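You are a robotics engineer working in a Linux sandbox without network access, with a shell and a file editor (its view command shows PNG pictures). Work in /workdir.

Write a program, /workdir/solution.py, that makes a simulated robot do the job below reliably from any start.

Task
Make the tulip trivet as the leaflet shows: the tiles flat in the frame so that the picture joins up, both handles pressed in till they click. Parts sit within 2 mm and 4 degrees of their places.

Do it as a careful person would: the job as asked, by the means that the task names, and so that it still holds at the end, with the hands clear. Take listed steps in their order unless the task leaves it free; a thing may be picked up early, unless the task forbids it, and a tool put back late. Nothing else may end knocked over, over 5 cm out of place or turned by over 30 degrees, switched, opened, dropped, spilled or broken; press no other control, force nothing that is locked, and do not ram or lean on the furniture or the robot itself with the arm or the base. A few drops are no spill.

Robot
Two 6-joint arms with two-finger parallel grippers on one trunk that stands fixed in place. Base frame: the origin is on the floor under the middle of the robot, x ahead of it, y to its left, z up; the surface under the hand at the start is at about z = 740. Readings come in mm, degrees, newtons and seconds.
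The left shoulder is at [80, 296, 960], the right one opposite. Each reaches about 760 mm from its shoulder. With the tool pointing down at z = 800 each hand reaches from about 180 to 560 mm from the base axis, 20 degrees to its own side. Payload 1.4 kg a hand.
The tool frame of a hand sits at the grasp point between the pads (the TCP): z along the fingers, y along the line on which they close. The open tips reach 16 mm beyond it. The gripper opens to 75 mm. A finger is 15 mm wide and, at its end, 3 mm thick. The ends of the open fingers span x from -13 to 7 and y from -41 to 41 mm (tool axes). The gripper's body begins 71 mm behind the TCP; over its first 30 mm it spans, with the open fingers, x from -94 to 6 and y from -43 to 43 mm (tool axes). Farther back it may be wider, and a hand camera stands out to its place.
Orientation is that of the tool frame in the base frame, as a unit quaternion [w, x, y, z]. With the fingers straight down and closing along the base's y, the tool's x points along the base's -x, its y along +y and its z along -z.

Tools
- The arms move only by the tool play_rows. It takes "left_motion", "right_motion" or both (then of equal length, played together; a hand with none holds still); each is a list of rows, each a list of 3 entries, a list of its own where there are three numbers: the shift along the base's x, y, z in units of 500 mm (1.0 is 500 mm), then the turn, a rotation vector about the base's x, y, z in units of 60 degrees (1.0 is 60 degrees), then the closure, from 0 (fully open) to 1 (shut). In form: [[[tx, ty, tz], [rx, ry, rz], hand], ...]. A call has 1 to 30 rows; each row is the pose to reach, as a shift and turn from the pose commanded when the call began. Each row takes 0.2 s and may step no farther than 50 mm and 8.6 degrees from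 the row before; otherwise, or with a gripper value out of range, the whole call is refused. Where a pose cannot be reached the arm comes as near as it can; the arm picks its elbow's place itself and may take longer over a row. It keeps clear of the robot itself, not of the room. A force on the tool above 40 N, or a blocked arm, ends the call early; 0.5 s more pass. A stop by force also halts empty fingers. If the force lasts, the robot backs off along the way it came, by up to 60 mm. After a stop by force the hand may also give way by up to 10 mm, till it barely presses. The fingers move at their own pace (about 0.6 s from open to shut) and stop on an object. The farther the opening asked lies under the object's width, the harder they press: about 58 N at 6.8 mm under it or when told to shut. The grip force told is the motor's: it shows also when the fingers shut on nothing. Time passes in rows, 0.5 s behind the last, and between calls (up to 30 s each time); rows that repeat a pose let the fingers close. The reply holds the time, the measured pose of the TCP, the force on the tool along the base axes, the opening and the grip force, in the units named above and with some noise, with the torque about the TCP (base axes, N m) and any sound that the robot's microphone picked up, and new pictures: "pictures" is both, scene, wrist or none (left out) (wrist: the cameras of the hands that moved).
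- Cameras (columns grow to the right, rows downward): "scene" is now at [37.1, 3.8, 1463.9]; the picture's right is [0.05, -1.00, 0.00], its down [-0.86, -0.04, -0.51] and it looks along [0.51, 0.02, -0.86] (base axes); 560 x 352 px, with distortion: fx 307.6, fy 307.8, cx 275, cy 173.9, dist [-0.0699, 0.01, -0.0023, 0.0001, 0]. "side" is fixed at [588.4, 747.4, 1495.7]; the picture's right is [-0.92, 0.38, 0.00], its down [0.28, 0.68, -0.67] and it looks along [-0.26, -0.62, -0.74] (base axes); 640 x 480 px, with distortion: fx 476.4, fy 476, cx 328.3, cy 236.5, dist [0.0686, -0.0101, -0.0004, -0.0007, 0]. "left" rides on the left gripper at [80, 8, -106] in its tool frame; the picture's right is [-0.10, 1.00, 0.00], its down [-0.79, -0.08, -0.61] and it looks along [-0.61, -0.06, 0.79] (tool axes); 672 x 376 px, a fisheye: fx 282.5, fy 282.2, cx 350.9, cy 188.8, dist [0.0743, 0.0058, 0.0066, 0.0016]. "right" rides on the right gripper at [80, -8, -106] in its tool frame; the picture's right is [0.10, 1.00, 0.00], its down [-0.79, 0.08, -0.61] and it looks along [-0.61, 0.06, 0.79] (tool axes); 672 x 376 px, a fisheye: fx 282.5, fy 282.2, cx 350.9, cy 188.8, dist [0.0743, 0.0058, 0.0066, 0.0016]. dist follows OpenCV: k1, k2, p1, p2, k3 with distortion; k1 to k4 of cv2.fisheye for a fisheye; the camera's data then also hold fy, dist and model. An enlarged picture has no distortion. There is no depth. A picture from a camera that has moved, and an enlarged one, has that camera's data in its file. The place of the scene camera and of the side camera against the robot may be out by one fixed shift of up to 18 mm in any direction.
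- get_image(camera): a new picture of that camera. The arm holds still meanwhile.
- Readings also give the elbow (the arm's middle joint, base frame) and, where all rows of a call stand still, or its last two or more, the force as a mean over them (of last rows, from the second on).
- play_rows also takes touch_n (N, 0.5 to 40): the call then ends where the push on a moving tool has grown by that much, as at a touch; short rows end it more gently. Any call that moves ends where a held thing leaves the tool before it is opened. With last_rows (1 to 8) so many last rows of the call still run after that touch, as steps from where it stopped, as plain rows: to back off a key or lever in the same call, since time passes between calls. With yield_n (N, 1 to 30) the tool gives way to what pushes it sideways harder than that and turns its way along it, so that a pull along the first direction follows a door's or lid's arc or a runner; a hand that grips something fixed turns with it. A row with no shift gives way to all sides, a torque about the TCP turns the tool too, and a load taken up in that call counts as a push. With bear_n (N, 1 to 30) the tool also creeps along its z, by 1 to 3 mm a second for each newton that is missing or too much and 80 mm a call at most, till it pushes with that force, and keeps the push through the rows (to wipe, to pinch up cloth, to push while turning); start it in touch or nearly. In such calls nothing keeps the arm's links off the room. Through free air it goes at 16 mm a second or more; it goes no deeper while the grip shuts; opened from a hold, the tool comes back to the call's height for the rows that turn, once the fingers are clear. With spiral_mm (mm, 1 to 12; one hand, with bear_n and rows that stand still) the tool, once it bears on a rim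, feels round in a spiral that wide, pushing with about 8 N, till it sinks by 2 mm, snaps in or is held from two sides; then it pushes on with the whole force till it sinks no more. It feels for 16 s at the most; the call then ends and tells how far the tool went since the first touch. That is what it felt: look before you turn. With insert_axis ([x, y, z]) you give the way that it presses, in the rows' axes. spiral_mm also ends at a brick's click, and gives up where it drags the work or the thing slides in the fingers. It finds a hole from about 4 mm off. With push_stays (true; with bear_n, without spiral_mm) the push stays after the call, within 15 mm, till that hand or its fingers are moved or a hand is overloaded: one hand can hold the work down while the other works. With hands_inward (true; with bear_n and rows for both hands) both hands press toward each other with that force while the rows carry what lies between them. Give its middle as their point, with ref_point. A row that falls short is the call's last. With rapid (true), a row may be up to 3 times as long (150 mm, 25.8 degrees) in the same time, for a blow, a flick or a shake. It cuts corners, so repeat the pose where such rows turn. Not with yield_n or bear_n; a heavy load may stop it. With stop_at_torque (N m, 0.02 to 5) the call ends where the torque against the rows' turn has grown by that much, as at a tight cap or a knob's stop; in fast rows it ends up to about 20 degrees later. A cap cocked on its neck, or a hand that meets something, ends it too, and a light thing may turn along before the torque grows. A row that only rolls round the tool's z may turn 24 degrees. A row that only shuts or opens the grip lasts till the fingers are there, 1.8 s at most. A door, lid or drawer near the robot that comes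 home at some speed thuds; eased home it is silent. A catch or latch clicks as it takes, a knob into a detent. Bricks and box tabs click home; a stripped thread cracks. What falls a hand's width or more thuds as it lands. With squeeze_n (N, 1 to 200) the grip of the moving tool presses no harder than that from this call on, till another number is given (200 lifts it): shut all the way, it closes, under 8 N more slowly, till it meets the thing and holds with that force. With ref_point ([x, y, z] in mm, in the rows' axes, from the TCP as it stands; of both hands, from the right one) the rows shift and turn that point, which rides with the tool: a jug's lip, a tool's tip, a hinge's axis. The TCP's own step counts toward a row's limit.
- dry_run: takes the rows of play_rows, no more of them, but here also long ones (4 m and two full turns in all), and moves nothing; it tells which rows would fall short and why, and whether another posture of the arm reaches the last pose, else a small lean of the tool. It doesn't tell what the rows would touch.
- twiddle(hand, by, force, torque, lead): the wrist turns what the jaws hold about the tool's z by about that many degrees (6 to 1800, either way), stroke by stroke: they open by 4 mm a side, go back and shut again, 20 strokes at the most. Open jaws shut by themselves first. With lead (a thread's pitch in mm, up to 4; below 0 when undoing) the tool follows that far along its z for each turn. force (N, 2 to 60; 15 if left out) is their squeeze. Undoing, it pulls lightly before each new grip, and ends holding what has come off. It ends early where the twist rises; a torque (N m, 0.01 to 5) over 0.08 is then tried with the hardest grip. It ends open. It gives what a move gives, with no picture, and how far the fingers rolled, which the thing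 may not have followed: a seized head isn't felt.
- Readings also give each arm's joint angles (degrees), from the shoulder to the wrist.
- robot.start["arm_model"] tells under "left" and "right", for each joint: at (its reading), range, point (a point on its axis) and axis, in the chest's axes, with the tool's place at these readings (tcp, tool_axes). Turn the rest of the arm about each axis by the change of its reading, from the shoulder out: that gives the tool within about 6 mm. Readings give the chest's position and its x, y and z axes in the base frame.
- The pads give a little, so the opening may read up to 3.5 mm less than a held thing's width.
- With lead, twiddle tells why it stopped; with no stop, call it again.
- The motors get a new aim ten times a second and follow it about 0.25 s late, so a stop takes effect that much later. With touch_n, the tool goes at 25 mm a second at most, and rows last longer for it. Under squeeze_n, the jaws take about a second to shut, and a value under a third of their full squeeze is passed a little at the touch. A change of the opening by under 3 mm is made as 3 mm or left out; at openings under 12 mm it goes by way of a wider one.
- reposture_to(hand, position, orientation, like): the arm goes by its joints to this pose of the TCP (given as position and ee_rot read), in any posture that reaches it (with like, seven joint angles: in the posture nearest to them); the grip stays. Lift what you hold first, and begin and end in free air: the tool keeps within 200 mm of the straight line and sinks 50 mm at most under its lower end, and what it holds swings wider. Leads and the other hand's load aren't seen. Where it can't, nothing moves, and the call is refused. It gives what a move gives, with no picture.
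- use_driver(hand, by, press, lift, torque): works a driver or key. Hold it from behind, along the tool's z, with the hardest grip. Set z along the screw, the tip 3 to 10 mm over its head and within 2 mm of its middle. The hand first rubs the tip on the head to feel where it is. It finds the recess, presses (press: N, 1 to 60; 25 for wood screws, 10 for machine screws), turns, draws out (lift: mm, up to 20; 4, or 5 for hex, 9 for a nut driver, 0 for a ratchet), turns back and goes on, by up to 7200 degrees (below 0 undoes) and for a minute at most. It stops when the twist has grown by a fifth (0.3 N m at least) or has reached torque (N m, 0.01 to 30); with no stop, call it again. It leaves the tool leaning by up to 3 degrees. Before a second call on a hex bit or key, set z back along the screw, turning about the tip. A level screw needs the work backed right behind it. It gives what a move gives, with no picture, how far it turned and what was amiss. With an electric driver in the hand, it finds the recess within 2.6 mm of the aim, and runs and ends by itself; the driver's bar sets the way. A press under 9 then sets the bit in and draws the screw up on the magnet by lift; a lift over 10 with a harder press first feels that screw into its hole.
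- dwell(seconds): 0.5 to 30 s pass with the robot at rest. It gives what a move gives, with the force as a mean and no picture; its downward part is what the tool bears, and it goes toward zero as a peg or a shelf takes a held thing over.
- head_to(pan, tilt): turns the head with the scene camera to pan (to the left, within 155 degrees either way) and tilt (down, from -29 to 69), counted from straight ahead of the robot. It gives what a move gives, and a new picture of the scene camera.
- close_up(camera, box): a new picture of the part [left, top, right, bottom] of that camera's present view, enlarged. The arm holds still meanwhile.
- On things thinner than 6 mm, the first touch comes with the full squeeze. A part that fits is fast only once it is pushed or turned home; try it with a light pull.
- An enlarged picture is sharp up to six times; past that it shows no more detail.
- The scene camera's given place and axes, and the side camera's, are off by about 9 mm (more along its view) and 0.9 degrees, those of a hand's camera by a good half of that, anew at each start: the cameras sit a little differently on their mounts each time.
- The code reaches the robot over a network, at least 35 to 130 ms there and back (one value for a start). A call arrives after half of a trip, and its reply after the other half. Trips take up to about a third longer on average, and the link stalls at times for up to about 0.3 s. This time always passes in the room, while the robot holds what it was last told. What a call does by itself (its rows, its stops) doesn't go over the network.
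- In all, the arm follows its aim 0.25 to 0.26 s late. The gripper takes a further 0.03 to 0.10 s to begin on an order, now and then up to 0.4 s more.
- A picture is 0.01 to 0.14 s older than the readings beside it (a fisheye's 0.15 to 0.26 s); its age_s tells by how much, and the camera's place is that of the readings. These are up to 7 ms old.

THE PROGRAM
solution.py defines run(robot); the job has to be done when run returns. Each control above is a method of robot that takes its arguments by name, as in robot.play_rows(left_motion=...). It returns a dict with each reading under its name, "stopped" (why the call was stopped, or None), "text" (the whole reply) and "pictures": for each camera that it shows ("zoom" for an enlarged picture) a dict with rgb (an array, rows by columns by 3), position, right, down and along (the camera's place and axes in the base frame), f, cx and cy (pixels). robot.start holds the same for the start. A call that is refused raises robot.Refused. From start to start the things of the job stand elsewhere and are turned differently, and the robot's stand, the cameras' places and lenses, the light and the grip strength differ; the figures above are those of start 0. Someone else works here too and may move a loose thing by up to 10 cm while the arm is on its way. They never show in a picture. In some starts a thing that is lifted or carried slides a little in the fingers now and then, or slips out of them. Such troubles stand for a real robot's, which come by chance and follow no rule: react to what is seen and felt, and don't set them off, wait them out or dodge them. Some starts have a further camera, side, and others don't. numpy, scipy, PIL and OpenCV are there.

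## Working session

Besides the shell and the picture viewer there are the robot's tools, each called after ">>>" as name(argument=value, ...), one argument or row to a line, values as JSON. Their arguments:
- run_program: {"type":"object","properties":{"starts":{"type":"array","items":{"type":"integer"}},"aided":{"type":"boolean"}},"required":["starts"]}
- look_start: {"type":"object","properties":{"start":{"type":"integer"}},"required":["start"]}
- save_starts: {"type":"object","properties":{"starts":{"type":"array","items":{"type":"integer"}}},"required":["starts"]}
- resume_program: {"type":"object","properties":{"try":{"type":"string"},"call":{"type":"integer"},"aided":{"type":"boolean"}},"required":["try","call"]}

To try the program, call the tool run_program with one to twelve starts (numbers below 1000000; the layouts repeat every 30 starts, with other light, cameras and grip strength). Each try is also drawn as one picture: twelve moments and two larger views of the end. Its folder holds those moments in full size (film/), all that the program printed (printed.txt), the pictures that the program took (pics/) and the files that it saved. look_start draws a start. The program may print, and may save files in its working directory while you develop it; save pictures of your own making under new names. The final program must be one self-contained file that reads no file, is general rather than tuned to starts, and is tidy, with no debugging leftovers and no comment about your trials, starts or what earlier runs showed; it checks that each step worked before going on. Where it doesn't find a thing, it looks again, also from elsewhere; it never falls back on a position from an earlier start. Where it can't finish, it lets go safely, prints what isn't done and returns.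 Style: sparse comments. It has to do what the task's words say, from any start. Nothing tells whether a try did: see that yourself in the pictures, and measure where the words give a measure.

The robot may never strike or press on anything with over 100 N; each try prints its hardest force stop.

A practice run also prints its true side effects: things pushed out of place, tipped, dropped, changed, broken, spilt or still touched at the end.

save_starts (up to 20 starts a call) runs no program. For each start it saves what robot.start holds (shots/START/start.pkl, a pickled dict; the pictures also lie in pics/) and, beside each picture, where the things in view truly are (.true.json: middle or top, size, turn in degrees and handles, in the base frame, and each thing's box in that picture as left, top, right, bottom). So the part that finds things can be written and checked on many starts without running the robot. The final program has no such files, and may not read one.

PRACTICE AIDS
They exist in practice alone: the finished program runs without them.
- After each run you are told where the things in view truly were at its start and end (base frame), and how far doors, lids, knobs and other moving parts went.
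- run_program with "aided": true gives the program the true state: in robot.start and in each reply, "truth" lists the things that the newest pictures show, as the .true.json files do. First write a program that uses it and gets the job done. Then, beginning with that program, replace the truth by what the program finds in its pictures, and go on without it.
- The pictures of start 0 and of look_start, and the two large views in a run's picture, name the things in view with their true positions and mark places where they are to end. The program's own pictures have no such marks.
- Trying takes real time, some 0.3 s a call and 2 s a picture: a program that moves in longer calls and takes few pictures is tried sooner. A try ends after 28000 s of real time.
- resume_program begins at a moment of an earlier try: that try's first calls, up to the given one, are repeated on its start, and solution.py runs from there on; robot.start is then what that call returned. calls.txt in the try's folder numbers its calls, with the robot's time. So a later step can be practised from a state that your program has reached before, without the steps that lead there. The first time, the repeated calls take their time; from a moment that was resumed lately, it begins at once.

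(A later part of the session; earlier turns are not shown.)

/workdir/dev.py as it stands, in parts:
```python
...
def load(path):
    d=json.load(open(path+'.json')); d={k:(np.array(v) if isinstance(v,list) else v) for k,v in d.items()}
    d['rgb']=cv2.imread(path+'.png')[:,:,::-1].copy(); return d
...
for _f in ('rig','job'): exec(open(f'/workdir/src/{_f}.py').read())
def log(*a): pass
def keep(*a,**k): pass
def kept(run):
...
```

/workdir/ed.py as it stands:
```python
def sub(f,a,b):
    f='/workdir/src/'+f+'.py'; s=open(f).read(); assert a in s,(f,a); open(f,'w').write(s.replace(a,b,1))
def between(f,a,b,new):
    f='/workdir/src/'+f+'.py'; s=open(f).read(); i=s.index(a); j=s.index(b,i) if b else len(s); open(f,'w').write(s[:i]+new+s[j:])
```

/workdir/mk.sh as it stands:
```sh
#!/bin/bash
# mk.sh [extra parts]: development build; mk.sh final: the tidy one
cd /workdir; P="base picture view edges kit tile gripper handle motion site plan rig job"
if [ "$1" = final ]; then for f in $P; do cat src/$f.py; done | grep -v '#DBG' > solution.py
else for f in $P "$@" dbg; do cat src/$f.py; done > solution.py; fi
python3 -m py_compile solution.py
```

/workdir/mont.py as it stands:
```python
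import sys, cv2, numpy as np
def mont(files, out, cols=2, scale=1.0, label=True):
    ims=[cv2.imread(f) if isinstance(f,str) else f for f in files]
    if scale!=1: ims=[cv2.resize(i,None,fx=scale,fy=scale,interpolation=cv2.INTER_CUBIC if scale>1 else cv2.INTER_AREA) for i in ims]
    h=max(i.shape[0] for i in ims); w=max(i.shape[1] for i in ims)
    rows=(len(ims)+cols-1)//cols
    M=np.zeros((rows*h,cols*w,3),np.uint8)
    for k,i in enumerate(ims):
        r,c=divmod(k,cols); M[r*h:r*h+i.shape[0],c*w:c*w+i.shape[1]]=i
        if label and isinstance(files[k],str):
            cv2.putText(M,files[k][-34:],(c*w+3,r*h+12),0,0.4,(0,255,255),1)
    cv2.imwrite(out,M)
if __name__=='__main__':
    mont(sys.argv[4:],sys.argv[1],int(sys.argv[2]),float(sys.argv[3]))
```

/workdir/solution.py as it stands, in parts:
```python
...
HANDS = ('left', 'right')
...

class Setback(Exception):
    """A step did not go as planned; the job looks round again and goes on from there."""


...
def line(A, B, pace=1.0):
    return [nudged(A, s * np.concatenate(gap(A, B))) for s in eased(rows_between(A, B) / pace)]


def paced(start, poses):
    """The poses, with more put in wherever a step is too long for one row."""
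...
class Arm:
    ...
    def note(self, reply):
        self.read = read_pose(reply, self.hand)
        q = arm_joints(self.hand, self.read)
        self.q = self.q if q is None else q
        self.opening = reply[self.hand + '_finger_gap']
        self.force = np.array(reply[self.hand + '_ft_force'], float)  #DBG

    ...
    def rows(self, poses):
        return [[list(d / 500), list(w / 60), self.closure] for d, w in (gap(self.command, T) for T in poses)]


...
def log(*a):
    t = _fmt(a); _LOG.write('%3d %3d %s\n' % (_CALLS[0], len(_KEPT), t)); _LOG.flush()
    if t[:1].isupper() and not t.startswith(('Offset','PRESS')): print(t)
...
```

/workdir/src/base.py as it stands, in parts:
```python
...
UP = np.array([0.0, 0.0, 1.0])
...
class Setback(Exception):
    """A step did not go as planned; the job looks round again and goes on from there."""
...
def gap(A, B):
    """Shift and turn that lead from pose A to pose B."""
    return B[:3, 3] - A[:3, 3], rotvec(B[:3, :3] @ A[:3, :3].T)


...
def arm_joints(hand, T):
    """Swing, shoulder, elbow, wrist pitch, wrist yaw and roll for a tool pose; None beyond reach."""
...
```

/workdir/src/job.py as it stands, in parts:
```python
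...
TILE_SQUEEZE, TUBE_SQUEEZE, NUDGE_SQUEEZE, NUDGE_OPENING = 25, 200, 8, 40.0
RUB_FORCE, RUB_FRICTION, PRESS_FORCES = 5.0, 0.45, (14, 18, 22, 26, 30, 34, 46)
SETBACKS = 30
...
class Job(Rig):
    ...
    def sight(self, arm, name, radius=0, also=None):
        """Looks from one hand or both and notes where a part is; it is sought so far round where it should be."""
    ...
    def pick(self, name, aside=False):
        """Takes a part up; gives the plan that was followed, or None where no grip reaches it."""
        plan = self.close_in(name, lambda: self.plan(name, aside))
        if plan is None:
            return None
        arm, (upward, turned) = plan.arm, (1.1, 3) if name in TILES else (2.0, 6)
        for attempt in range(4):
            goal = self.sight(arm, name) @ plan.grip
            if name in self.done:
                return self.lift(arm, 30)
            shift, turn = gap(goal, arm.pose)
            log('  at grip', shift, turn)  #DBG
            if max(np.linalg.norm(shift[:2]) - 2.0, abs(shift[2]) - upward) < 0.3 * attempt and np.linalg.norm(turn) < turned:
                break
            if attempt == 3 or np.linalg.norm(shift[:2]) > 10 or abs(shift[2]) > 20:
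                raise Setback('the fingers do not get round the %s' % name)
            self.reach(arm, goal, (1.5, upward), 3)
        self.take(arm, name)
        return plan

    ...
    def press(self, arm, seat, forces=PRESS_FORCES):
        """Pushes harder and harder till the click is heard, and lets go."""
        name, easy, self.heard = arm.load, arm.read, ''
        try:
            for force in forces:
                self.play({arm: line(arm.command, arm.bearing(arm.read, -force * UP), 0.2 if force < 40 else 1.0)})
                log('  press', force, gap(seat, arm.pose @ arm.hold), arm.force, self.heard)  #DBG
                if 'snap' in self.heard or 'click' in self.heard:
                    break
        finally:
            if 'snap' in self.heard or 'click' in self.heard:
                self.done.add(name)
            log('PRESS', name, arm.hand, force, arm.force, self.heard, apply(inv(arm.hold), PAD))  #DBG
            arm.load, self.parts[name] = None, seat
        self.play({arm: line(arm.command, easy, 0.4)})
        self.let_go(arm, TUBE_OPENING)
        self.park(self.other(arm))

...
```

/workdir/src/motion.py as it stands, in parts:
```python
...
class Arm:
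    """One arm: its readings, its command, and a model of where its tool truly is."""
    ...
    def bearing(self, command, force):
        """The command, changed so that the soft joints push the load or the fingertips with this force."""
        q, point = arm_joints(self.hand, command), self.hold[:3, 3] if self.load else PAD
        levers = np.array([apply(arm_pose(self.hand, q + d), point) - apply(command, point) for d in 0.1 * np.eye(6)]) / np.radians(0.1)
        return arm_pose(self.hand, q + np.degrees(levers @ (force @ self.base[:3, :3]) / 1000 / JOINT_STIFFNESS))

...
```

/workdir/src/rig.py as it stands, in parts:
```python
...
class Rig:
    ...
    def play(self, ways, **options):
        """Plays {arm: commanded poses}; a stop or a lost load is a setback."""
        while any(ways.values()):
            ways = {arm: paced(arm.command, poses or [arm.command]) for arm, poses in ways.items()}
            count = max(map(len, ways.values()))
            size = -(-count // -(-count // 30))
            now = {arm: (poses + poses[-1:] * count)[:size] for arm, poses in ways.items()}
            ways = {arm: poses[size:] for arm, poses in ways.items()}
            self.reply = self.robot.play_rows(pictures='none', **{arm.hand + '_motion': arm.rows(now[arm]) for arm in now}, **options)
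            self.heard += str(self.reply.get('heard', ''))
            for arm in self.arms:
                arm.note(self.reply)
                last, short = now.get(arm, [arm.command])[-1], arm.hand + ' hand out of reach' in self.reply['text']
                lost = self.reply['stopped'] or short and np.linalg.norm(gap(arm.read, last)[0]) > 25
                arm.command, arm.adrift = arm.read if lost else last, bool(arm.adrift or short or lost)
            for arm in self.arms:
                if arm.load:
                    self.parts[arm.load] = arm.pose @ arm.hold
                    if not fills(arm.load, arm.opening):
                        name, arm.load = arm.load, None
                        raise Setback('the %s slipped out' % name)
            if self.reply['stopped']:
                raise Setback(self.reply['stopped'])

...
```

```bash
cd /workdir; cat dev.py | head -30; cat > /tmp/t.py <<'E'
exec(open('dev.py').read())
import pickle,glob
for f,force in (('029_start33/state247',30),('029_start33/state272',30),('029_start34/state267',34),('029_start40/state292',26),('029_start46/state298',34),('029_start46/state328',34),('028_start38/state220',34)):
    s=pickle.load(open('runs/%s.pkl'%f,'rb'))
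    for a in s['arms']:
        A=Arm.__new__(Arm); A.__dict__.update(a)
        if A.opening<12:
            A.load='x'
            for F in (force-4,force):
                c=A.bearing(A.read,-F*UP)
                print(f,A.hand,F,[np.round(v,1) for v in gap(A.read,c)], np.round(arm_joints(A.hand,c)-A.q,1), A.q.round())
E
python3 /tmp/t.py
```

```text
import pickle, json, glob, sys, time

for _f in ('base','picture','view','edges','kit','tile','gripper','handle','motion','site','plan'): exec(open(f'/workdir/src/{_f}.py').read())
np.set_printoptions(precision=2,suppress=True,linewidth=170)
from mont import mont
def load(path):
    d=json.load(open(path+'.json')); d={k:(np.array(v) if isinstance(v,list) else v) for k,v in d.items()}
    d['rgb']=cv2.imread(path+'.png')[:,:,::-1].copy(); return d
def bgr(rgb,gain=1.0): return np.clip(np.asarray(rgb,np.float32)[:,:,::-1]*gain,0,255).astype(np.uint8).copy()
def draw(v,polys,T=None,s=2,gain=1.3,col=(0,255,0),img=None):
    im=cv2.resize(bgr(v.rgb,gain),None,fx=s,fy=s,interpolation=cv2.INTER_CUBIC) if img is None else img
    for p in polys:
        p=np.asarray(p,float); q=np.concatenate([np.linspace(a,b,12) for a,b in zip(p[:-1],p[1:])])
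        uv=(v.project(q,T)+0.5)*s-0.5
        if np.abs(uv).max()<1e5: cv2.polylines(im,[np.round(uv*16).astype(np.int32)],False,col,1,cv2.LINE_AA,4)
    return im
def dots(im,uv,s=2,col=(0,255,0),r=1):
    for u in np.asarray(uv).reshape(-1,2):
        if np.abs(u).max()<1e4: cv2.circle(im,tuple(np.round(((u+0.5)*s-0.5)*16).astype(int)),int(r*16),col,-1,cv2.LINE_AA,4)
    return im
def rect(x0,x1,y0,y1,z): return [[x0,y0,z],[x1,y0,z],[x1,y1,z],[x0,y1,z],[x0,y0,z]]
def circle(c,r,n=16):
    a=np.linspace(0,2*np.pi,n+1); return np.stack([c[0]+r*np.cos(a),c[1]+r*np.sin(a),c[2]+0*a],1)
def things(l):
    t=l['truth']; return t['things'] if isinstance(t,dict) else t
def true_kit(s):
    for k in (s,s%30,s%30+30):
        for f in glob.glob(f'/workdir/shots/{k}/pics/*.true.json'):
            for t in json.load(open(f))['things']:
                if t['name']=='kit board': return pose(None,t['centre'][:2]+[753])
029_start33/state247 left 26 [array([-98.5,  68. , -97.5]), array([14.2, 23.1, -1.2])] [ 0.   9.3  5.8 11.7 -4.3 -0.3] [-41.  46.  82.  28.  18.  38.]
029_start33/state247 left 30 [array([-114.9,   79.5, -107.3]), array([16.4, 26.7, -1.2])] [ 0.  10.7  6.7 13.5 -5.  -0.4] [-41.  46.  82.  28.  18.  38.]
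029_start33/state272 right 26 [array([-80.8, -59.2, -93.6]), array([-13.4,  18.7,   0.6])] [0.  9.2 5.5 8.2 0.6 0.6] [ 37.  50.  72.  39. -10. -39.]
029_start33/state272 right 30 [array([ -94.5,  -69.2, -104.2]), array([-15.5,  21.5,   0.7])] [ 0.  10.7  6.3  9.4  0.6  0.6] [ 37.  50.  72.  39. -10. -39.]
029_start34/state267 left 30 [array([-131.2,   63.7,  -86.6]), array([12.9, 29.1, -1.1])] [ 0.   9.6  6.4 15.6 -3.3 -0.4] [-30.  34. 104.  14.  13.  29.]
029_start34/state267 left 34 [array([-149.7,   72.7,  -92. ]), array([14.5, 33. , -1.1])] [ 0.  10.8  7.3 17.7 -3.7 -0.5] [-30.  34. 104.  14.  13.  29.]
029_start40/state292 right 22 [array([-96.1, -44.1, -88.4]), array([-9.5, 21.9,  0.9])] [ 0.   7.8  4.9 11.   1.7  0.4] [ 27.  44.  86.  21. -12. -28.]
029_start40/state292 right 26 [array([-115.1,  -53. ,  -99.5]), array([-11.2,  25.9,   1. ])] [ 0.   9.3  5.8 13.   2.   0.5] [ 27.  44.  86.  21. -12. -28.]
029_start46/state298 left 30 [array([-82.6,  44.8, -85.2]), array([10.3, 18.6, -0.4])] [ 0.   9.6  5.7  5.8  0.5 -0.4] [-27.  44.  82.  38.   6.  27.]
029_start46/state298 left 34 [array([-94.6,  51.3, -93.7]), array([11.6, 21. , -0.4])] [ 0.  10.9  6.5  6.5  0.6 -0.5] [-27.  44.  82.  38.   6.  27.]
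029_start46/state328 left 30 [array([-100.2,   48.2,  -87.3]), array([ 9.9, 22.4, -0.3])] [ 0.   9.7  5.9  8.8 -2.2 -0. ] [-29.  41.  89.  29.  11.  28.]
029_start46/state328 left 34 [array([-114.7,   55.2,  -95.2]), array([11.2, 25.4, -0.3])] [ 0.  11.   6.7  9.9 -2.5 -0. ] [-29.  41.  89.  29.  11.  28.]
028_start38/state220 left 30 [array([-59.6,  31.3, -90.5]), array([ 7.3, 13.4,  0.2])] [0.  9.6 5.2 0.4 0.7 0.1] [-26.  51.  71.  45.   6.  21.]
028_start38/state220 left 34 [array([ -68.8,   36.2, -101. ]), array([ 8.3, 15.1,  0.2])] [ 0.  10.9  5.9  0.4  0.7  0.1] [-26.  51.  71.  45.   6.  21.]
```

```bash
cd /workdir; cat > src/e14.py <<'E'

import os
def run(robot):
    r = robot.start
    hand = min(HANDS, key=lambda h: r[h + '_finger_gap'])
    arm = Arm.__new__(Arm); arm.hand = hand; arm.base = np.eye(4); arm.load = None; arm.q = None; arm.closure = 1.0
    arm.note(r)
    F0 = 26
    def show(tag, r):
        print(tag, r['stopped'], r.get('heard'), np.round(r[hand + '_position'], 1), r[hand + '_ft_force'], r[hand + '_finger_gap'], r[hand + '_joint angles'], r['clock'])
    show('start', r)
    robot.get_image(camera=hand); robot.get_image(camera=[h for h in HANDS if h != hand][0])
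    arm.command = arm.bearing(arm.read, -F0 * UP)
    read = arm.read
    r = robot.play_rows(pictures='none', bear_n=30, insert_axis=[0, 0, -1], **{hand + '_motion': [[[0, 0, 0], [0, 0, 0], 1.0]] * 10})
    show('bear', r); print(r['text'][-600:])
    robot.get_image(camera=hand)
E
./mk.sh e14 >/dev/null; python3 - <<'E'
P="base picture view edges kit tile gripper handle motion site plan rig job e14".split()
open('/workdir/solution.py','w').write(''.join(open(f'/workdir/src/{p}.py').read() for p in P).replace('class Setback','def log(*a): pass\nclass Setback',1))
E
python3 -m py_compile solution.py
```

```text
(no output)
```

>>> resume_program(
  try="029_start33",
  call=246,
  aided=true,
)

```text
start 33: the program ran to its end; ended at 595 s after 4 calls; force stops 0; side effects: trivet handle is still touched; picture: runs/030_start33/film.png
truly, at the start (base frame, mm): yellow tulip tile middle [572.0, -411.0, 758.0], turned 16.0 degrees; red tulip tile middle [365.0, 114.0, 754.0], turned -102.0 degrees; purple tulip tile middle [585.0, 194.0, 756.0], turned -124.0 degrees; two-leaf tile middle [553.0, -503.0, 755.0], turned -128.0 degrees; stem tile middle [585.0, -297.0, 756.0], turned 101.0 degrees; one-leaf tile middle [523.0, 85.0, 758.0], turned 0.0 degrees; brass handle middle [419.0, 258.0, 753.0], turned 88.0 degrees; brass handle middle [440.0, -470.0, 758.0], turned -175.0 degrees; trivet frame middle [478.0, -120.0, 760.0], turned -90.0 degrees; kit board middle [478.0, -120.0, 752.0], turned -90.0 degrees
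truly, at the end (base frame, mm): yellow tulip tile middle [506.0, -62.0, 767.0], turned -90.0 degrees; red tulip tile middle [507.0, -119.0, 767.0], turned -90.0 degrees; purple tulip tile middle [507.0, -178.0, 767.0], turned -90.0 degrees; two-leaf tile middle [449.0, -62.0, 767.0], turned -90.0 degrees; stem tile middle [449.0, -120.0, 767.0], turned -90.0 degrees; one-leaf tile middle [449.0, -178.0, 767.0], turned -90.0 degrees; brass handle middle [419.0, 258.0, 753.0], turned 88.0 degrees; brass handle middle [478.0, -9.0, 780.0], turned -90.0 degrees; trivet frame middle [478.0, -120.0, 760.0], turned -90.0 degrees; kit board middle [478.0, -120.0, 752.0], turned -90.0 degrees; leaflet middle [751.0, -85.0, 873.0], turned -95.0 degrees
start None None [459.1  -9.7 804.3] [0.9, -1.1, 25.0] 6.0 [40.7, 46.3, 0.0, 81.7, 28.6, 107.8, 38.3] 591.9
bear stopped in row 10 (left hand): the arm was blocked; the commanded pose is now the measured one None [464.5 -13.  812.3] [-0.6, 0.4, 7.2] 6.0 [40.6, 45.6, 0.0, 81.3, 28.1, 108.2, 38.5] 594.6
t: [0.253, -0.655, 0.679, 0.213]
right_ft_force: [0.2, -0.3, 0.0]
right_mean force: [-1.01, -0.41, 1.76]
right_wrist_torque: [-0.01, 0.01, -0.02]
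right_finger_gap: 75.2
right_grip_force: 0.2
right_joint angles: [10.6, 35.1, 0.0, 96.0, 36.1, 53.3, -73.0]
right_elbow: [229.1, -268.1, 1175.9]
left joints allow a turn about the tool's z of: [100.0, -80.0]
chest position: [-0.2, -0.0, 960.0]
chest axes: [[1.0, 0.0, 0.0002], [0.0, 1.0, 0.0], [-0.0002, 0.0, 1.0]]
head pan, tilt: [-0.1, 58.0]
stops so far: 1
stopped in row 10 (left hand): the arm was blocked; the commanded pose is now the measured one
```

```bash
cd /workdir; cat > src/e14.py <<'E'

def run(robot):
    r = robot.start
    hand = min(HANDS, key=lambda h: r[h + '_finger_gap'])
    arm = Arm.__new__(Arm); arm.hand = hand; arm.base = np.eye(4); arm.load = None; arm.q = None; arm.closure = 1.0
    arm.note(r)
    def show(tag, r):
        print(tag, str(r['stopped'])[:50], r.get('heard'), np.round(r[hand + '_position'], 1), r[hand + '_ft_force'], r[hand + '_finger_gap'], r[hand + '_joint angles'], r['clock'])
    show('start', r)
    arm.command = arm.bearing(arm.read, -26 * UP)
    def play(tag, poses, **k):
        poses = paced(arm.command, poses)
        r = robot.play_rows(pictures='none', **{hand + '_motion': arm.rows(poses)}, **k)
        arm.note(r); arm.command = arm.read if r['stopped'] else poses[-1]
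        show('%s n=%d' % (tag, len(poses)), r)
        return r
    at = lambda F: arm.bearing(arm.read, -F * UP)
    for F, hold in ((34, 1), (34, 2), (38, 1), (38, 2), (44, 1)):
        r = play('jab %d %d' % (F, hold), [at(F)] * hold + [at(24)])
        if r['stopped']:
            play('back', line(arm.command, at(24), 0.5))
E
cat > mkx.sh <<'E'
#!/bin/bash
cd /workdir; python3 - "$1" <<'F'
import sys
P="base picture view edges kit tile gripper handle motion site plan rig job".split()+[sys.argv[1]]
open('/workdir/solution.py','w').write(''.join(open(f'/workdir/src/{p}.py').read() for p in P).replace('class Setback','def log(*a): pass\nclass Setback',1))
F
python3 -m py_compile solution.py
E
chmod +x mkx.sh; ./mkx.sh e14
```

```text
(no output)
```

>>> resume_program(
  try="029_start33",
  call=246,
  aided=true,
)

```text
start 33: the program ran to its end; ended at 610 s after 9 calls; force stops 0; side effects: trivet handle is still touched; picture: runs/031_start33/film.png
truly, at the start (base frame, mm): yellow tulip tile middle [572.0, -411.0, 758.0], turned 16.0 degrees; red tulip tile middle [365.0, 114.0, 754.0], turned -102.0 degrees; purple tulip tile middle [585.0, 194.0, 756.0], turned -124.0 degrees; two-leaf tile middle [553.0, -503.0, 755.0], turned -128.0 degrees; stem tile middle [585.0, -297.0, 756.0], turned 101.0 degrees; one-leaf tile middle [523.0, 85.0, 758.0], turned 0.0 degrees; brass handle middle [419.0, 258.0, 753.0], turned 88.0 degrees; brass handle middle [440.0, -470.0, 758.0], turned -175.0 degrees; trivet frame middle [478.0, -120.0, 760.0], turned -90.0 degrees; kit board middle [478.0, -120.0, 752.0], turned -90.0 degrees
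truly, at the end (base frame, mm): yellow tulip tile middle [506.0, -62.0, 767.0], turned -90.0 degrees; red tulip tile middle [507.0, -119.0, 767.0], turned -90.0 degrees; purple tulip tile middle [507.0, -178.0, 767.0], turned -90.0 degrees; two-leaf tile middle [449.0, -62.0, 767.0], turned -90.0 degrees; stem tile middle [449.0, -120.0, 767.0], turned -90.0 degrees; one-leaf tile middle [449.0, -178.0, 767.0], turned -90.0 degrees; brass handle middle [419.0, 258.0, 753.0], turned 88.0 degrees; brass handle middle [478.0, -9.0, 779.0], turned -90.0 degrees; trivet frame middle [478.0, -120.0, 760.0], turned -90.0 degrees; kit board middle [478.0, -120.0, 752.0], turned -90.0 degrees; leaflet middle [751.0, -85.0, 873.0], turned -95.0 degrees
start None None [459.1  -9.7 804.3] [0.9, -1.1, 25.0] 6.0 [40.7, 46.3, 0.0, 81.7, 28.6, 107.8, 38.3] 591.9
jab 34 1 n=3 None None [459.6  -9.8 805.9] [-1.4, 0.2, 23.1] 6.0 [40.6, 46.1, 0.0, 81.7, 28.6, 107.8, 38.3] 593.0
jab 34 2 n=5 stopped in row 4 (left hand): the arm was blocked; None [463.7 -12.4 811.9] [-1.2, -0.6, 7.1] 6.0 [40.6, 45.7, 0.0, 81.4, 28.3, 108.0, 38.5] 594.4
back n=12 None None [458.1  -9.8 800.9] [-1.3, 0.6, 26.7] 6.0 [40.7, 47.0, 0.0, 81.1, 29.3, 107.8, 38.3] 597.4
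jab 38 1 n=4 stopped in row 4 (left hand): the arm was blocked; snap [464.7 -14.1 810.2] [0.1, -0.4, 5.7] 6.4 [40.7, 46.5, 0.0, 80.3, 28.9, 108.2, 38.5] 598.6
back n=12 None None [458.6 -11.3 799.1] [-0.5, 0.8, 25.7] 6.4 [40.9, 47.6, 0.0, 80.3, 29.7, 107.9, 38.3] 601.5
jab 38 2 n=5 stopped in row 3 (left hand): the arm was blocked; None [461.9 -12.7 803.4] [0.6, -0.4, 5.7] 6.4 [40.7, 47.2, 0.0, 80.3, 29.1, 108.1, 38.5] 602.7
back n=12 None None [458.8 -11.7 797.9] [-1.9, 2.7, 24.5] 6.4 [40.9, 48.0, 0.0, 79.9, 29.8, 107.9, 38.3] 605.7
jab 44 1 n=6 stopped in row 4 (left hand): the arm was blocked; None [462.8 -13.5 804.9] [-0.1, 1.0, 5.3] 6.4 [40.8, 47.2, 0.0, 79.9, 29.4, 108.1, 38.5] 607.0
back n=12 None None [458.3 -11.4 796. ] [-2.1, 2.4, 25.3] 6.4 [40.9, 48.6, 0.0, 79.2, 30.6, 107.9, 38.2] 609.9
```

```bash
cd /workdir; cat > src/e14.py <<'E'

def run(robot):
    r = robot.start
    hand = min(HANDS, key=lambda h: r[h + '_finger_gap'])
    arm = Arm.__new__(Arm); arm.hand = hand; arm.base = np.eye(4); arm.load = None; arm.q = None; arm.closure = 1.0
    arm.note(r)
    def show(tag, r):
        print(tag, str(r['stopped'])[:50], r.get('heard'), np.round(r[hand + '_position'], 1), r[hand + '_ft_force'], r[hand + '_finger_gap'], r[hand + '_joint angles'], r['clock'])
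    show('start', r)
    arm.command = arm.bearing(arm.read, -26 * UP)
    def play(tag, poses, **k):
        poses = paced(arm.command, poses)
        r = robot.play_rows(pictures='none', **{hand + '_motion': arm.rows(poses)}, **k)
        arm.note(r); arm.command = arm.read if r['stopped'] else poses[-1]
        show('%s n=%d' % (tag, len(poses)), r)
        return r
    at = lambda F: arm.bearing(arm.read, -F * UP)
    for F in (32, 38, 46, 54):
        r = play('push %d' % F, [at(F)] * 2)
E
./mkx.sh e14
```

```text
(no output)
```

>>> resume_program(
  try="029_start33",
  call=246,
  aided=true,
)

```text
start 33: the program ran to its end; ended at 599 s after 4 calls; force stops 0; side effects: trivet handle is still touched; picture: runs/032_start33/film.png
truly, at the start (base frame, mm): yellow tulip tile middle [572.0, -411.0, 758.0], turned 16.0 degrees; red tulip tile middle [365.0, 114.0, 754.0], turned -102.0 degrees; purple tulip tile middle [585.0, 194.0, 756.0], turned -124.0 degrees; two-leaf tile middle [553.0, -503.0, 755.0], turned -128.0 degrees; stem tile middle [585.0, -297.0, 756.0], turned 101.0 degrees; one-leaf tile middle [523.0, 85.0, 758.0], turned 0.0 degrees; brass handle middle [419.0, 258.0, 753.0], turned 88.0 degrees; brass handle middle [440.0, -470.0, 758.0], turned -175.0 degrees; trivet frame middle [478.0, -120.0, 760.0], turned -90.0 degrees; kit board middle [478.0, -120.0, 752.0], turned -90.0 degrees
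truly, at the end (base frame, mm): yellow tulip tile middle [506.0, -61.0, 767.0], turned -90.0 degrees; red tulip tile middle [506.0, -119.0, 767.0], turned -90.0 degrees; purple tulip tile middle [507.0, -178.0, 767.0], turned -89.0 degrees; two-leaf tile middle [448.0, -61.0, 767.0], turned -90.0 degrees; stem tile middle [449.0, -119.0, 767.0], turned -90.0 degrees; one-leaf tile middle [449.0, -177.0, 767.0], turned -90.0 degrees; brass handle middle [419.0, 258.0, 753.0], turned 88.0 degrees; brass handle middle [477.0, -8.0, 779.0], turned -90.0 degrees; trivet frame middle [477.0, -119.0, 760.0], turned -90.0 degrees; kit board middle [478.0, -120.0, 752.0], turned -90.0 degrees; leaflet middle [751.0, -85.0, 873.0], turned -95.0 degrees
start None None [459.1  -9.7 804.3] [0.9, -1.1, 25.0] 6.0 [40.7, 46.3, 0.0, 81.7, 28.6, 107.8, 38.3] 591.9
push 32 n=2 stopped in row 2 (left hand): the arm was blocked; None [464.4 -12.2 812.3] [-1.0, -0.1, 6.3] 6.0 [40.5, 45.6, 0.0, 81.4, 28.1, 108.1, 38.5] 593.1
push 38 n=6 stopped in row 6 (left hand): the arm was blocked; snap [462.6 -12.4 808.4] [0.0, 0.1, 4.9] 6.4 [40.6, 46.0, 0.0, 81.5, 28.0, 108.0, 38.5] 595.0
push 46 n=7 stopped in row 7 (left hand): the arm was blocked; None [455.9  -9.4 789.2] [-3.0, 3.4, 36.8] 6.4 [40.8, 47.7, 0.0, 82.8, 26.7, 107.6, 38.2] 597.0
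push 54 n=8 stopped in row 8 (left hand): the arm was blocked; None [459.6 -11.1 799.7] [2.1, -2.3, 3.5] 6.4 [40.6, 45.4, 0.0, 85.1, 24.1, 107.7, 38.8] 599.2
```

>>> resume_program(
  try="029_start46",
  call=296,
  aided=true,
)

```text
start 46: the program ran to its end; ended at 690 s after 4 calls; force stops 0; side effects: trivet handle is still touched; picture: runs/033_start46/film.png
truly, at the start (base frame, mm): yellow tulip tile middle [506.0, -347.0, 758.0], turned -44.0 degrees; red tulip tile middle [412.0, 208.0, 758.0], turned -2.0 degrees; purple tulip tile middle [545.0, 349.0, 758.0], turned 151.0 degrees; two-leaf tile middle [433.0, -230.0, 758.0], turned -90.0 degrees; stem tile middle [537.0, -208.0, 758.0], turned -55.0 degrees; one-leaf tile middle [568.0, 196.0, 758.0], turned -72.0 degrees; brass handle middle [443.0, 346.0, 755.0], turned 132.0 degrees; brass handle middle [373.0, -338.0, 753.0], turned 165.0 degrees; trivet frame middle [478.0, -20.0, 760.0], turned -90.0 degrees; kit board middle [478.0, -20.0, 752.0], turned -90.0 degrees
truly, at the end (base frame, mm): yellow tulip tile middle [507.0, 39.0, 767.0], turned -90.0 degrees; red tulip tile middle [507.0, -18.0, 767.0], turned -90.0 degrees; purple tulip tile middle [508.0, -77.0, 767.0], turned -90.0 degrees; two-leaf tile middle [449.0, 40.0, 767.0], turned -90.0 degrees; stem tile middle [449.0, -19.0, 767.0], turned -90.0 degrees; one-leaf tile middle [449.0, -77.0, 767.0], turned -90.0 degrees; brass handle middle [478.0, -130.0, 779.0], turned 90.0 degrees; brass handle middle [478.0, 92.0, 779.0], turned -90.0 degrees; trivet frame middle [478.0, -19.0, 760.0], turned -90.0 degrees; kit board middle [478.0, -20.0, 752.0], turned -90.0 degrees; leaflet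 middle [728.0, -82.0, 873.0], turned -91.0 degrees
start None None [465.5  86.4 806. ] [-1.7, 1.0, 24.5] 6.2 [27.4, 44.2, 0.0, 82.8, 38.6, 95.8, 27.0] 683.7
push 32 n=2 None None [463.7  87.4 800.8] [2.7, -2.0, 28.5] 6.2 [27.4, 44.9, 0.0, 82.8, 38.5, 95.8, 27.0] 684.7
push 38 n=2 stopped in row 2 (left hand): the arm was blocked; snap [470.8  84.8 811.1] [0.3, 1.6, 7.5] 6.2 [27.4, 43.8, 0.0, 82.4, 38.0, 96.0, 27.0] 686.0
push 46 n=6 stopped in row 6 (left hand): the arm was blocked; None [470.6  84.2 808.7] [1.1, -0.3, 7.8] 6.3 [27.4, 44.2, 0.0, 82.3, 37.9, 95.9, 27.0] 687.9
push 54 n=6 stopped in row 6 (left hand): the arm was blocked; None [461.2  87.1 778.6] [-0.9, -0.7, 32.8] 6.9 [27.5, 47.6, 0.0, 83.4, 36.3, 95.5, 27.0] 689.7
```

>>> resume_program(
  try="029_start34",
  call=265,
  aided=true,
)

```text
start 34: the program ran to its end; ended at 652 s after 4 calls; force stops 0; side effects: trivet handle is still touched; picture: runs/034_start34/film.png
truly, at the start (base frame, mm): yellow tulip tile middle [547.0, -307.0, 758.0], turned -34.0 degrees; red tulip tile middle [399.0, 227.0, 758.0], turned 107.0 degrees; purple tulip tile middle [362.0, 329.0, 754.0], turned 119.0 degrees; two-leaf tile middle [592.0, -400.0, 753.0], turned -155.0 degrees; stem tile middle [523.0, -230.0, 758.0], turned 180.0 degrees; one-leaf tile middle [557.0, 166.0, 758.0], turned 133.0 degrees; brass handle middle [495.0, 355.0, 754.0], turned 76.0 degrees; brass handle middle [415.0, -270.0, 759.0], turned 10.0 degrees
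truly, at the end (base frame, mm): yellow tulip tile middle [507.0, 38.0, 767.0], turned -90.0 degrees; red tulip tile middle [507.0, -20.0, 767.0], turned -89.0 degrees; purple tulip tile middle [507.0, -78.0, 767.0], turned -90.0 degrees; two-leaf tile middle [448.0, 39.0, 767.0], turned -90.0 degrees; stem tile middle [449.0, -20.0, 767.0], turned -90.0 degrees; one-leaf tile middle [449.0, -78.0, 767.0], turned -89.0 degrees; brass handle middle [495.0, 355.0, 754.0], turned 79.0 degrees; brass handle middle [478.0, 91.0, 779.0], turned -90.0 degrees; trivet frame middle [478.0, -20.0, 760.0], turned -90.0 degrees; kit board middle [478.0, -20.0, 752.0], turned -90.0 degrees; leaflet middle [733.0, 72.0, 873.0], turned -94.0 degrees
start None None [455.   92.9 797.6] [1.8, -1.3, 24.1] 6.1 [29.5, 34.6, 0.0, 104.7, 14.9, 102.4, 29.2] 643.9
push 32 n=2 stopped in row 2 (left hand): the arm was blocked; None [461.9  89.4 807.2] [-1.7, 1.6, 5.8] 6.1 [29.6, 33.6, 0.0, 104.2, 14.4, 102.6, 29.4] 645.4
push 38 n=6 stopped in row 6 (left hand): the arm was blocked; snap [461.2  88.2 805.2] [-0.8, 0.8, 5.6] 6.1 [29.8, 33.8, 0.0, 104.6, 13.7, 102.6, 29.3] 647.4
push 46 n=7 stopped in row 7 (left hand): the arm was blocked; None [460.2  88.5 801.4] [1.4, -0.9, 4.6] 6.5 [29.8, 34.4, 0.0, 104.4, 13.9, 102.6, 29.3] 649.4
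push 54 n=8 stopped in row 8 (left hand): the arm was blocked; None [455.3  92.  794.4] [4.1, -2.6, 5.7] 6.5 [29.7, 35.0, 0.0, 104.8, 14.3, 102.5, 29.3] 651.6
```

```bash
cd /workdir; sed -n 1,60p src/base.py; grep -n "class Setback" -A3 src/*.py
```

```text
"""Makes the tulip trivet: six tiles into the frame in the leaflet's order, then both handles pressed home.

The head camera finds the kit and the parts. The hand cameras correct each arm against the kit and check every step.
"""
import base64
import functools
import itertools
from collections import namedtuple

import numpy as np
import cv2
from scipy.spatial.transform import Rotation
from scipy.spatial import cKDTree

HANDS = ('left', 'right')
UP = np.array([0.0, 0.0, 1.0])
DOWN = np.diag([-1.0, 1.0, -1.0])


class Setback(Exception):
    """A step did not go as planned; the job looks round again and goes on from there."""


# ---------------------------------------------------------------- geometry

def unit(v):
    v = np.asarray(v, float)
    return v / np.linalg.norm(v, axis=-1, keepdims=True)


def rot(vec):
    """Rotation matrix of a rotation vector in degrees."""
    return cv2.Rodrigues(np.radians(np.asarray(vec, float)))[0]


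def rotvec(R):
    return np.degrees(Rotation.from_matrix(R[:3, :3]).as_rotvec())


def rx(a):
    return rot([a, 0, 0])


def ry(a):
    return rot([0, a, 0])


def rz(a):
    return rot([0, 0, a])


def pose(R=None, p=(0, 0, 0)):
    T = np.eye(4)
    if R is not None:
        T[:3, :3] = R
    T[:3, 3] = p
    return T


def inv(T):
src/base.py:20:class Setback(Exception):
src/base.py-21-    """A step did not go as planned; the job looks round again and goes on from there."""
src/base.py-22-
src/base.py-23-
```

```bash
cd /workdir; cp -r src src_029; python3 - <<'E'
from ed import *
sub('base', "from collections import namedtuple\n", "from collections import namedtuple\nfrom contextlib import suppress\n")
sub('base', '''goes on from there."""

''', '''goes on from there."""


class Stop(Setback):
    """The robot ended a move early."""

''')
sub('rig', "raise Setback(self.reply['stopped'])", "raise Stop(self.reply['stopped'])")
sub('job', "(14, 18, 22, 26, 30, 34, 46)", "(14, 18, 22, 26, 29, 38, 46)")
sub('job', '''        """Pushes harder and harder till the click is heard, and lets go."""''',
'''        """Pushes harder and harder till the click is heard, and lets go.

        From about 30 N on the arm counts as blocked and lets up, so the firmer pushes are short ones.
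        """''')
sub('job', '''                self.play({arm: line(arm.command, arm.bearing(arm.read, -force * UP), 0.2 if force < 40 else 1.0)})
''', '''                push = arm.bearing(arm.read, -force * UP)
                with suppress(Stop):
                    self.play({arm: line(arm.command, push, 0.2) if force < 30 else [push] * 2})
''')
sub('job', '''        try:
            self.sight(arm, name)
        except Setback:
            pass
''', '''        with suppress(Setback):
            self.sight(arm, name)
''')
E
./mk.sh; grep -n "except Setback" src/{job,rig,plan,motion}.py
```

```text
(no output)
```

>>> run_program(
  starts=[33,46,34,40,63,76],
  aided=true,
)

```text
start 33: the program ran to its end; ended at 792 s after 337 calls; force stops 0; side effects: none; picture: runs/035_start33/film.png
truly, at the start (base frame, mm): yellow tulip tile middle [572.0, -411.0, 758.0], turned 16.0 degrees; red tulip tile middle [365.0, 114.0, 754.0], turned -102.0 degrees; purple tulip tile middle [585.0, 194.0, 756.0], turned -124.0 degrees; two-leaf tile middle [553.0, -503.0, 755.0], turned -128.0 degrees; stem tile middle [585.0, -297.0, 756.0], turned 101.0 degrees; one-leaf tile middle [523.0, 85.0, 758.0], turned 0.0 degrees; brass handle middle [419.0, 258.0, 753.0], turned 88.0 degrees; brass handle middle [440.0, -470.0, 758.0], turned -175.0 degrees; trivet frame middle [478.0, -120.0, 760.0], turned -90.0 degrees; kit board middle [478.0, -120.0, 752.0], turned -90.0 degrees
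truly, at the end (base frame, mm): yellow tulip tile middle [508.0, -62.0, 767.0], turned -90.0 degrees; red tulip tile middle [509.0, -120.0, 767.0], turned -90.0 degrees; purple tulip tile middle [508.0, -178.0, 767.0], turned -90.0 degrees; two-leaf tile middle [450.0, -62.0, 767.0], turned -90.0 degrees; stem tile middle [450.0, -120.0, 767.0], turned -90.0 degrees; one-leaf tile middle [450.0, -179.0, 767.0], turned -90.0 degrees; brass handle middle [479.0, -231.0, 779.0], turned 90.0 degrees; brass handle middle [479.0, -9.0, 779.0], turned -90.0 degrees
  262 stopped in row 7 (left hand): the arm was blocked; the commanded pose is now the measured  None
  263 stopped in row 6 (left hand): the arm was blocked; the commanded pose is now the measured  snap
The trivet is made.
End: calls 337 real 767 cpu 50

start 46: the program ran to its end; ended at 668 s after 294 calls; force stops 0; side effects: none; picture: runs/035_start46/film.png
truly, at the start (base frame, mm): yellow tulip tile middle [506.0, -347.0, 758.0], turned -44.0 degrees; red tulip tile middle [412.0, 208.0, 758.0], turned -2.0 degrees; purple tulip tile middle [545.0, 349.0, 758.0], turned 151.0 degrees; two-leaf tile middle [433.0, -230.0, 758.0], turned -90.0 degrees; stem tile middle [537.0, -208.0, 758.0], turned -55.0 degrees; one-leaf tile middle [568.0, 196.0, 758.0], turned -72.0 degrees; brass handle middle [443.0, 346.0, 755.0], turned 132.0 degrees; brass handle middle [373.0, -338.0, 753.0], turned 165.0 degrees; trivet frame middle [478.0, -20.0, 760.0], turned -90.0 degrees; kit board middle [478.0, -20.0, 752.0], turned -90.0 degrees
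truly, at the end (base frame, mm): yellow tulip tile middle [507.0, 38.0, 767.0], turned -90.0 degrees; red tulip tile middle [507.0, -20.0, 767.0], turned -90.0 degrees; purple tulip tile middle [507.0, -78.0, 767.0], turned -90.0 degrees; two-leaf tile middle [449.0, 38.0, 767.0], turned -90.0 degrees; stem tile middle [449.0, -20.0, 767.0], turned -89.0 degrees; one-leaf tile middle [449.0, -78.0, 767.0], turned -90.0 degrees; brass handle middle [478.0, -131.0, 779.0], turned 90.0 degrees; brass handle middle [478.0, 91.0, 779.0], turned -90.0 degrees
  284 stopped in row 2 (left hand): the arm was blocked; the commanded pose is now the measured  snap
The trivet is made.
End: calls 294 real 652 cpu 50

start 34: the program ran to its end; ended at 858 s after 363 calls; force stops 0; side effects: none; picture: runs/035_start34/film.png
truly, at the start (base frame, mm): yellow tulip tile middle [547.0, -307.0, 758.0], turned -34.0 degrees; red tulip tile middle [399.0, 227.0, 758.0], turned 107.0 degrees; purple tulip tile middle [362.0, 329.0, 754.0], turned 119.0 degrees; two-leaf tile middle [592.0, -400.0, 753.0], turned -155.0 degrees; stem tile middle [523.0, -230.0, 758.0], turned 180.0 degrees; one-leaf tile middle [557.0, 166.0, 758.0], turned 133.0 degrees; brass handle middle [495.0, 355.0, 754.0], turned 76.0 degrees; brass handle middle [415.0, -270.0, 759.0], turned 10.0 degrees
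truly, at the end (base frame, mm): yellow tulip tile middle [507.0, 38.0, 767.0], turned -90.0 degrees; red tulip tile middle [507.0, -20.0, 767.0], turned -90.0 degrees; purple tulip tile middle [507.0, -78.0, 767.0], turned -89.0 degrees; two-leaf tile middle [449.0, 39.0, 767.0], turned -90.0 degrees; stem tile middle [448.0, -20.0, 767.0], turned -90.0 degrees; one-leaf tile middle [448.0, -78.0, 767.0], turned -90.0 degrees; brass handle middle [478.0, -131.0, 779.0], turned 90.0 degrees; brass handle middle [478.0, 91.0, 779.0], turned -90.0 degrees
  63 stopped in row 7 (right hand): the held thing left the tool; the commanded pose is now the None
Setback: the yellow tulip slipped out
  141 stopped in row 7 (right hand): the held thing left the tool; the commanded pose is now the None
Setback: the stem slipped out
The trivet is made.
End: calls 363 real 794 cpu 58

start 40: the program ran to its end; ended at 771 s after 355 calls; force stops 0; side effects: none; picture: runs/035_start40/film.png
truly, at the start (base frame, mm): yellow tulip tile middle [619.0, -298.0, 758.0], turned -169.0 degrees; red tulip tile middle [425.0, 234.0, 757.0], turned 15.0 degrees; purple tulip tile middle [424.0, 406.0, 756.0], turned 154.0 degrees; two-leaf tile middle [432.0, -182.0, 758.0], turned -27.0 degrees; stem tile middle [624.0, -162.0, 758.0], turned -151.0 degrees; one-leaf tile middle [566.0, 217.0, 758.0], turned 21.0 degrees; brass handle middle [548.0, 359.0, 759.0], turned 54.0 degrees; brass handle middle [512.0, -331.0, 755.0], turned -154.0 degrees; trivet frame middle [528.0, 30.0, 760.0], turned -90.0 degrees; kit board middle [528.0, 30.0, 752.0], turned -90.0 degrees
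truly, at the end (base frame, mm): yellow tulip tile middle [558.0, 88.0, 767.0], turned -90.0 degrees; red tulip tile middle [558.0, 30.0, 767.0], turned -90.0 degrees; purple tulip tile middle [558.0, -28.0, 767.0], turned -90.0 degrees; two-leaf tile middle [499.0, 88.0, 767.0], turned -90.0 degrees; stem tile middle [499.0, 30.0, 767.0], turned -90.0 degrees; one-leaf tile middle [499.0, -28.0, 767.0], turned -90.0 degrees; brass handle middle [528.0, -81.0, 779.0], turned 90.0 degrees; brass handle middle [528.0, 141.0, 779.0], turned -90.0 degrees
  87 stopped in row 7 (left hand): the held thing left the tool; the commanded pose is now the  None
Setback: the purple tulip slipped out
  344 stopped in row 8 (right hand): the arm was blocked; the commanded pose is now the measured snap
The trivet is made.
End: calls 355 real 771 cpu 61

start 63: the program ran to its end; ended at 839 s after 376 calls; force stops 0; side effects: none; picture: runs/035_start63/film.png
truly, at the start (base frame, mm): yellow tulip tile middle [572.0, -411.0, 758.0], turned 16.0 degrees; red tulip tile middle [365.0, 114.0, 754.0], turned -102.0 degrees; purple tulip tile middle [585.0, 194.0, 756.0], turned -124.0 degrees; two-leaf tile middle [553.0, -503.0, 755.0], turned -128.0 degrees; stem tile middle [585.0, -297.0, 756.0], turned 101.0 degrees; one-leaf tile middle [523.0, 85.0, 758.0], turned 0.0 degrees; brass handle middle [419.0, 258.0, 753.0], turned 88.0 degrees; brass handle middle [440.0, -470.0, 758.0], turned -175.0 degrees; trivet frame middle [478.0, -120.0, 760.0], turned -90.0 degrees; kit board middle [478.0, -120.0, 752.0], turned -90.0 degrees
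truly, at the end (base frame, mm): yellow tulip tile middle [507.0, -61.0, 767.0], turned -90.0 degrees; red tulip tile middle [507.0, -119.0, 767.0], turned -90.0 degrees; purple tulip tile middle [507.0, -178.0, 767.0], turned -90.0 degrees; two-leaf tile middle [449.0, -62.0, 767.0], turned -90.0 degrees; stem tile middle [449.0, -119.0, 767.0], turned -90.0 degrees; one-leaf tile middle [449.0, -178.0, 767.0], turned -90.0 degrees; brass handle middle [478.0, -230.0, 779.0], turned 90.0 degrees; brass handle middle [478.0, -8.0, 779.0], turned -90.0 degrees
Setback: the second handle cannot be handed over as it is held
Setback: the second handle cannot be handed over as it is held
The trivet is made.
End: calls 376 real 806 cpu 69

start 76: the program ran to its end; ended at 1271 s after 480 calls; force stops 0; side effects: none; picture: runs/035_start76/film.png
truly, at the start (base frame, mm): yellow tulip tile middle [506.0, -347.0, 758.0], turned -44.0 degrees; red tulip tile middle [412.0, 208.0, 758.0], turned -2.0 degrees; purple tulip tile middle [545.0, 349.0, 758.0], turned 151.0 degrees; two-leaf tile middle [433.0, -230.0, 758.0], turned -90.0 degrees; stem tile middle [537.0, -208.0, 758.0], turned -55.0 degrees; one-leaf tile middle [568.0, 196.0, 758.0], turned -72.0 degrees; brass handle middle [443.0, 346.0, 755.0], turned 132.0 degrees; brass handle middle [373.0, -338.0, 753.0], turned 165.0 degrees; trivet frame middle [478.0, -20.0, 760.0], turned -90.0 degrees; kit board middle [478.0, -20.0, 752.0], turned -90.0 degrees; leaflet middle [728.0, -82.0, 873.0], turned -91.0 degrees
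truly, at the end (base frame, mm): yellow tulip tile middle [507.0, 39.0, 767.0], turned -90.0 degrees; red tulip tile middle [507.0, -20.0, 767.0], turned -90.0 degrees; purple tulip tile middle [507.0, -79.0, 767.0], turned -90.0 degrees; two-leaf tile middle [449.0, 38.0, 767.0], turned -90.0 degrees; stem tile middle [449.0, -20.0, 767.0], turned -90.0 degrees; one-leaf tile middle [449.0, -79.0, 767.0], turned -90.0 degrees; brass handle middle [478.0, -131.0, 779.0], turned 90.0 degrees; brass handle middle [478.0, 91.0, 779.0], turned -90.0 degrees
Not done: 
End: calls 480 real 1110 cpu 138
```

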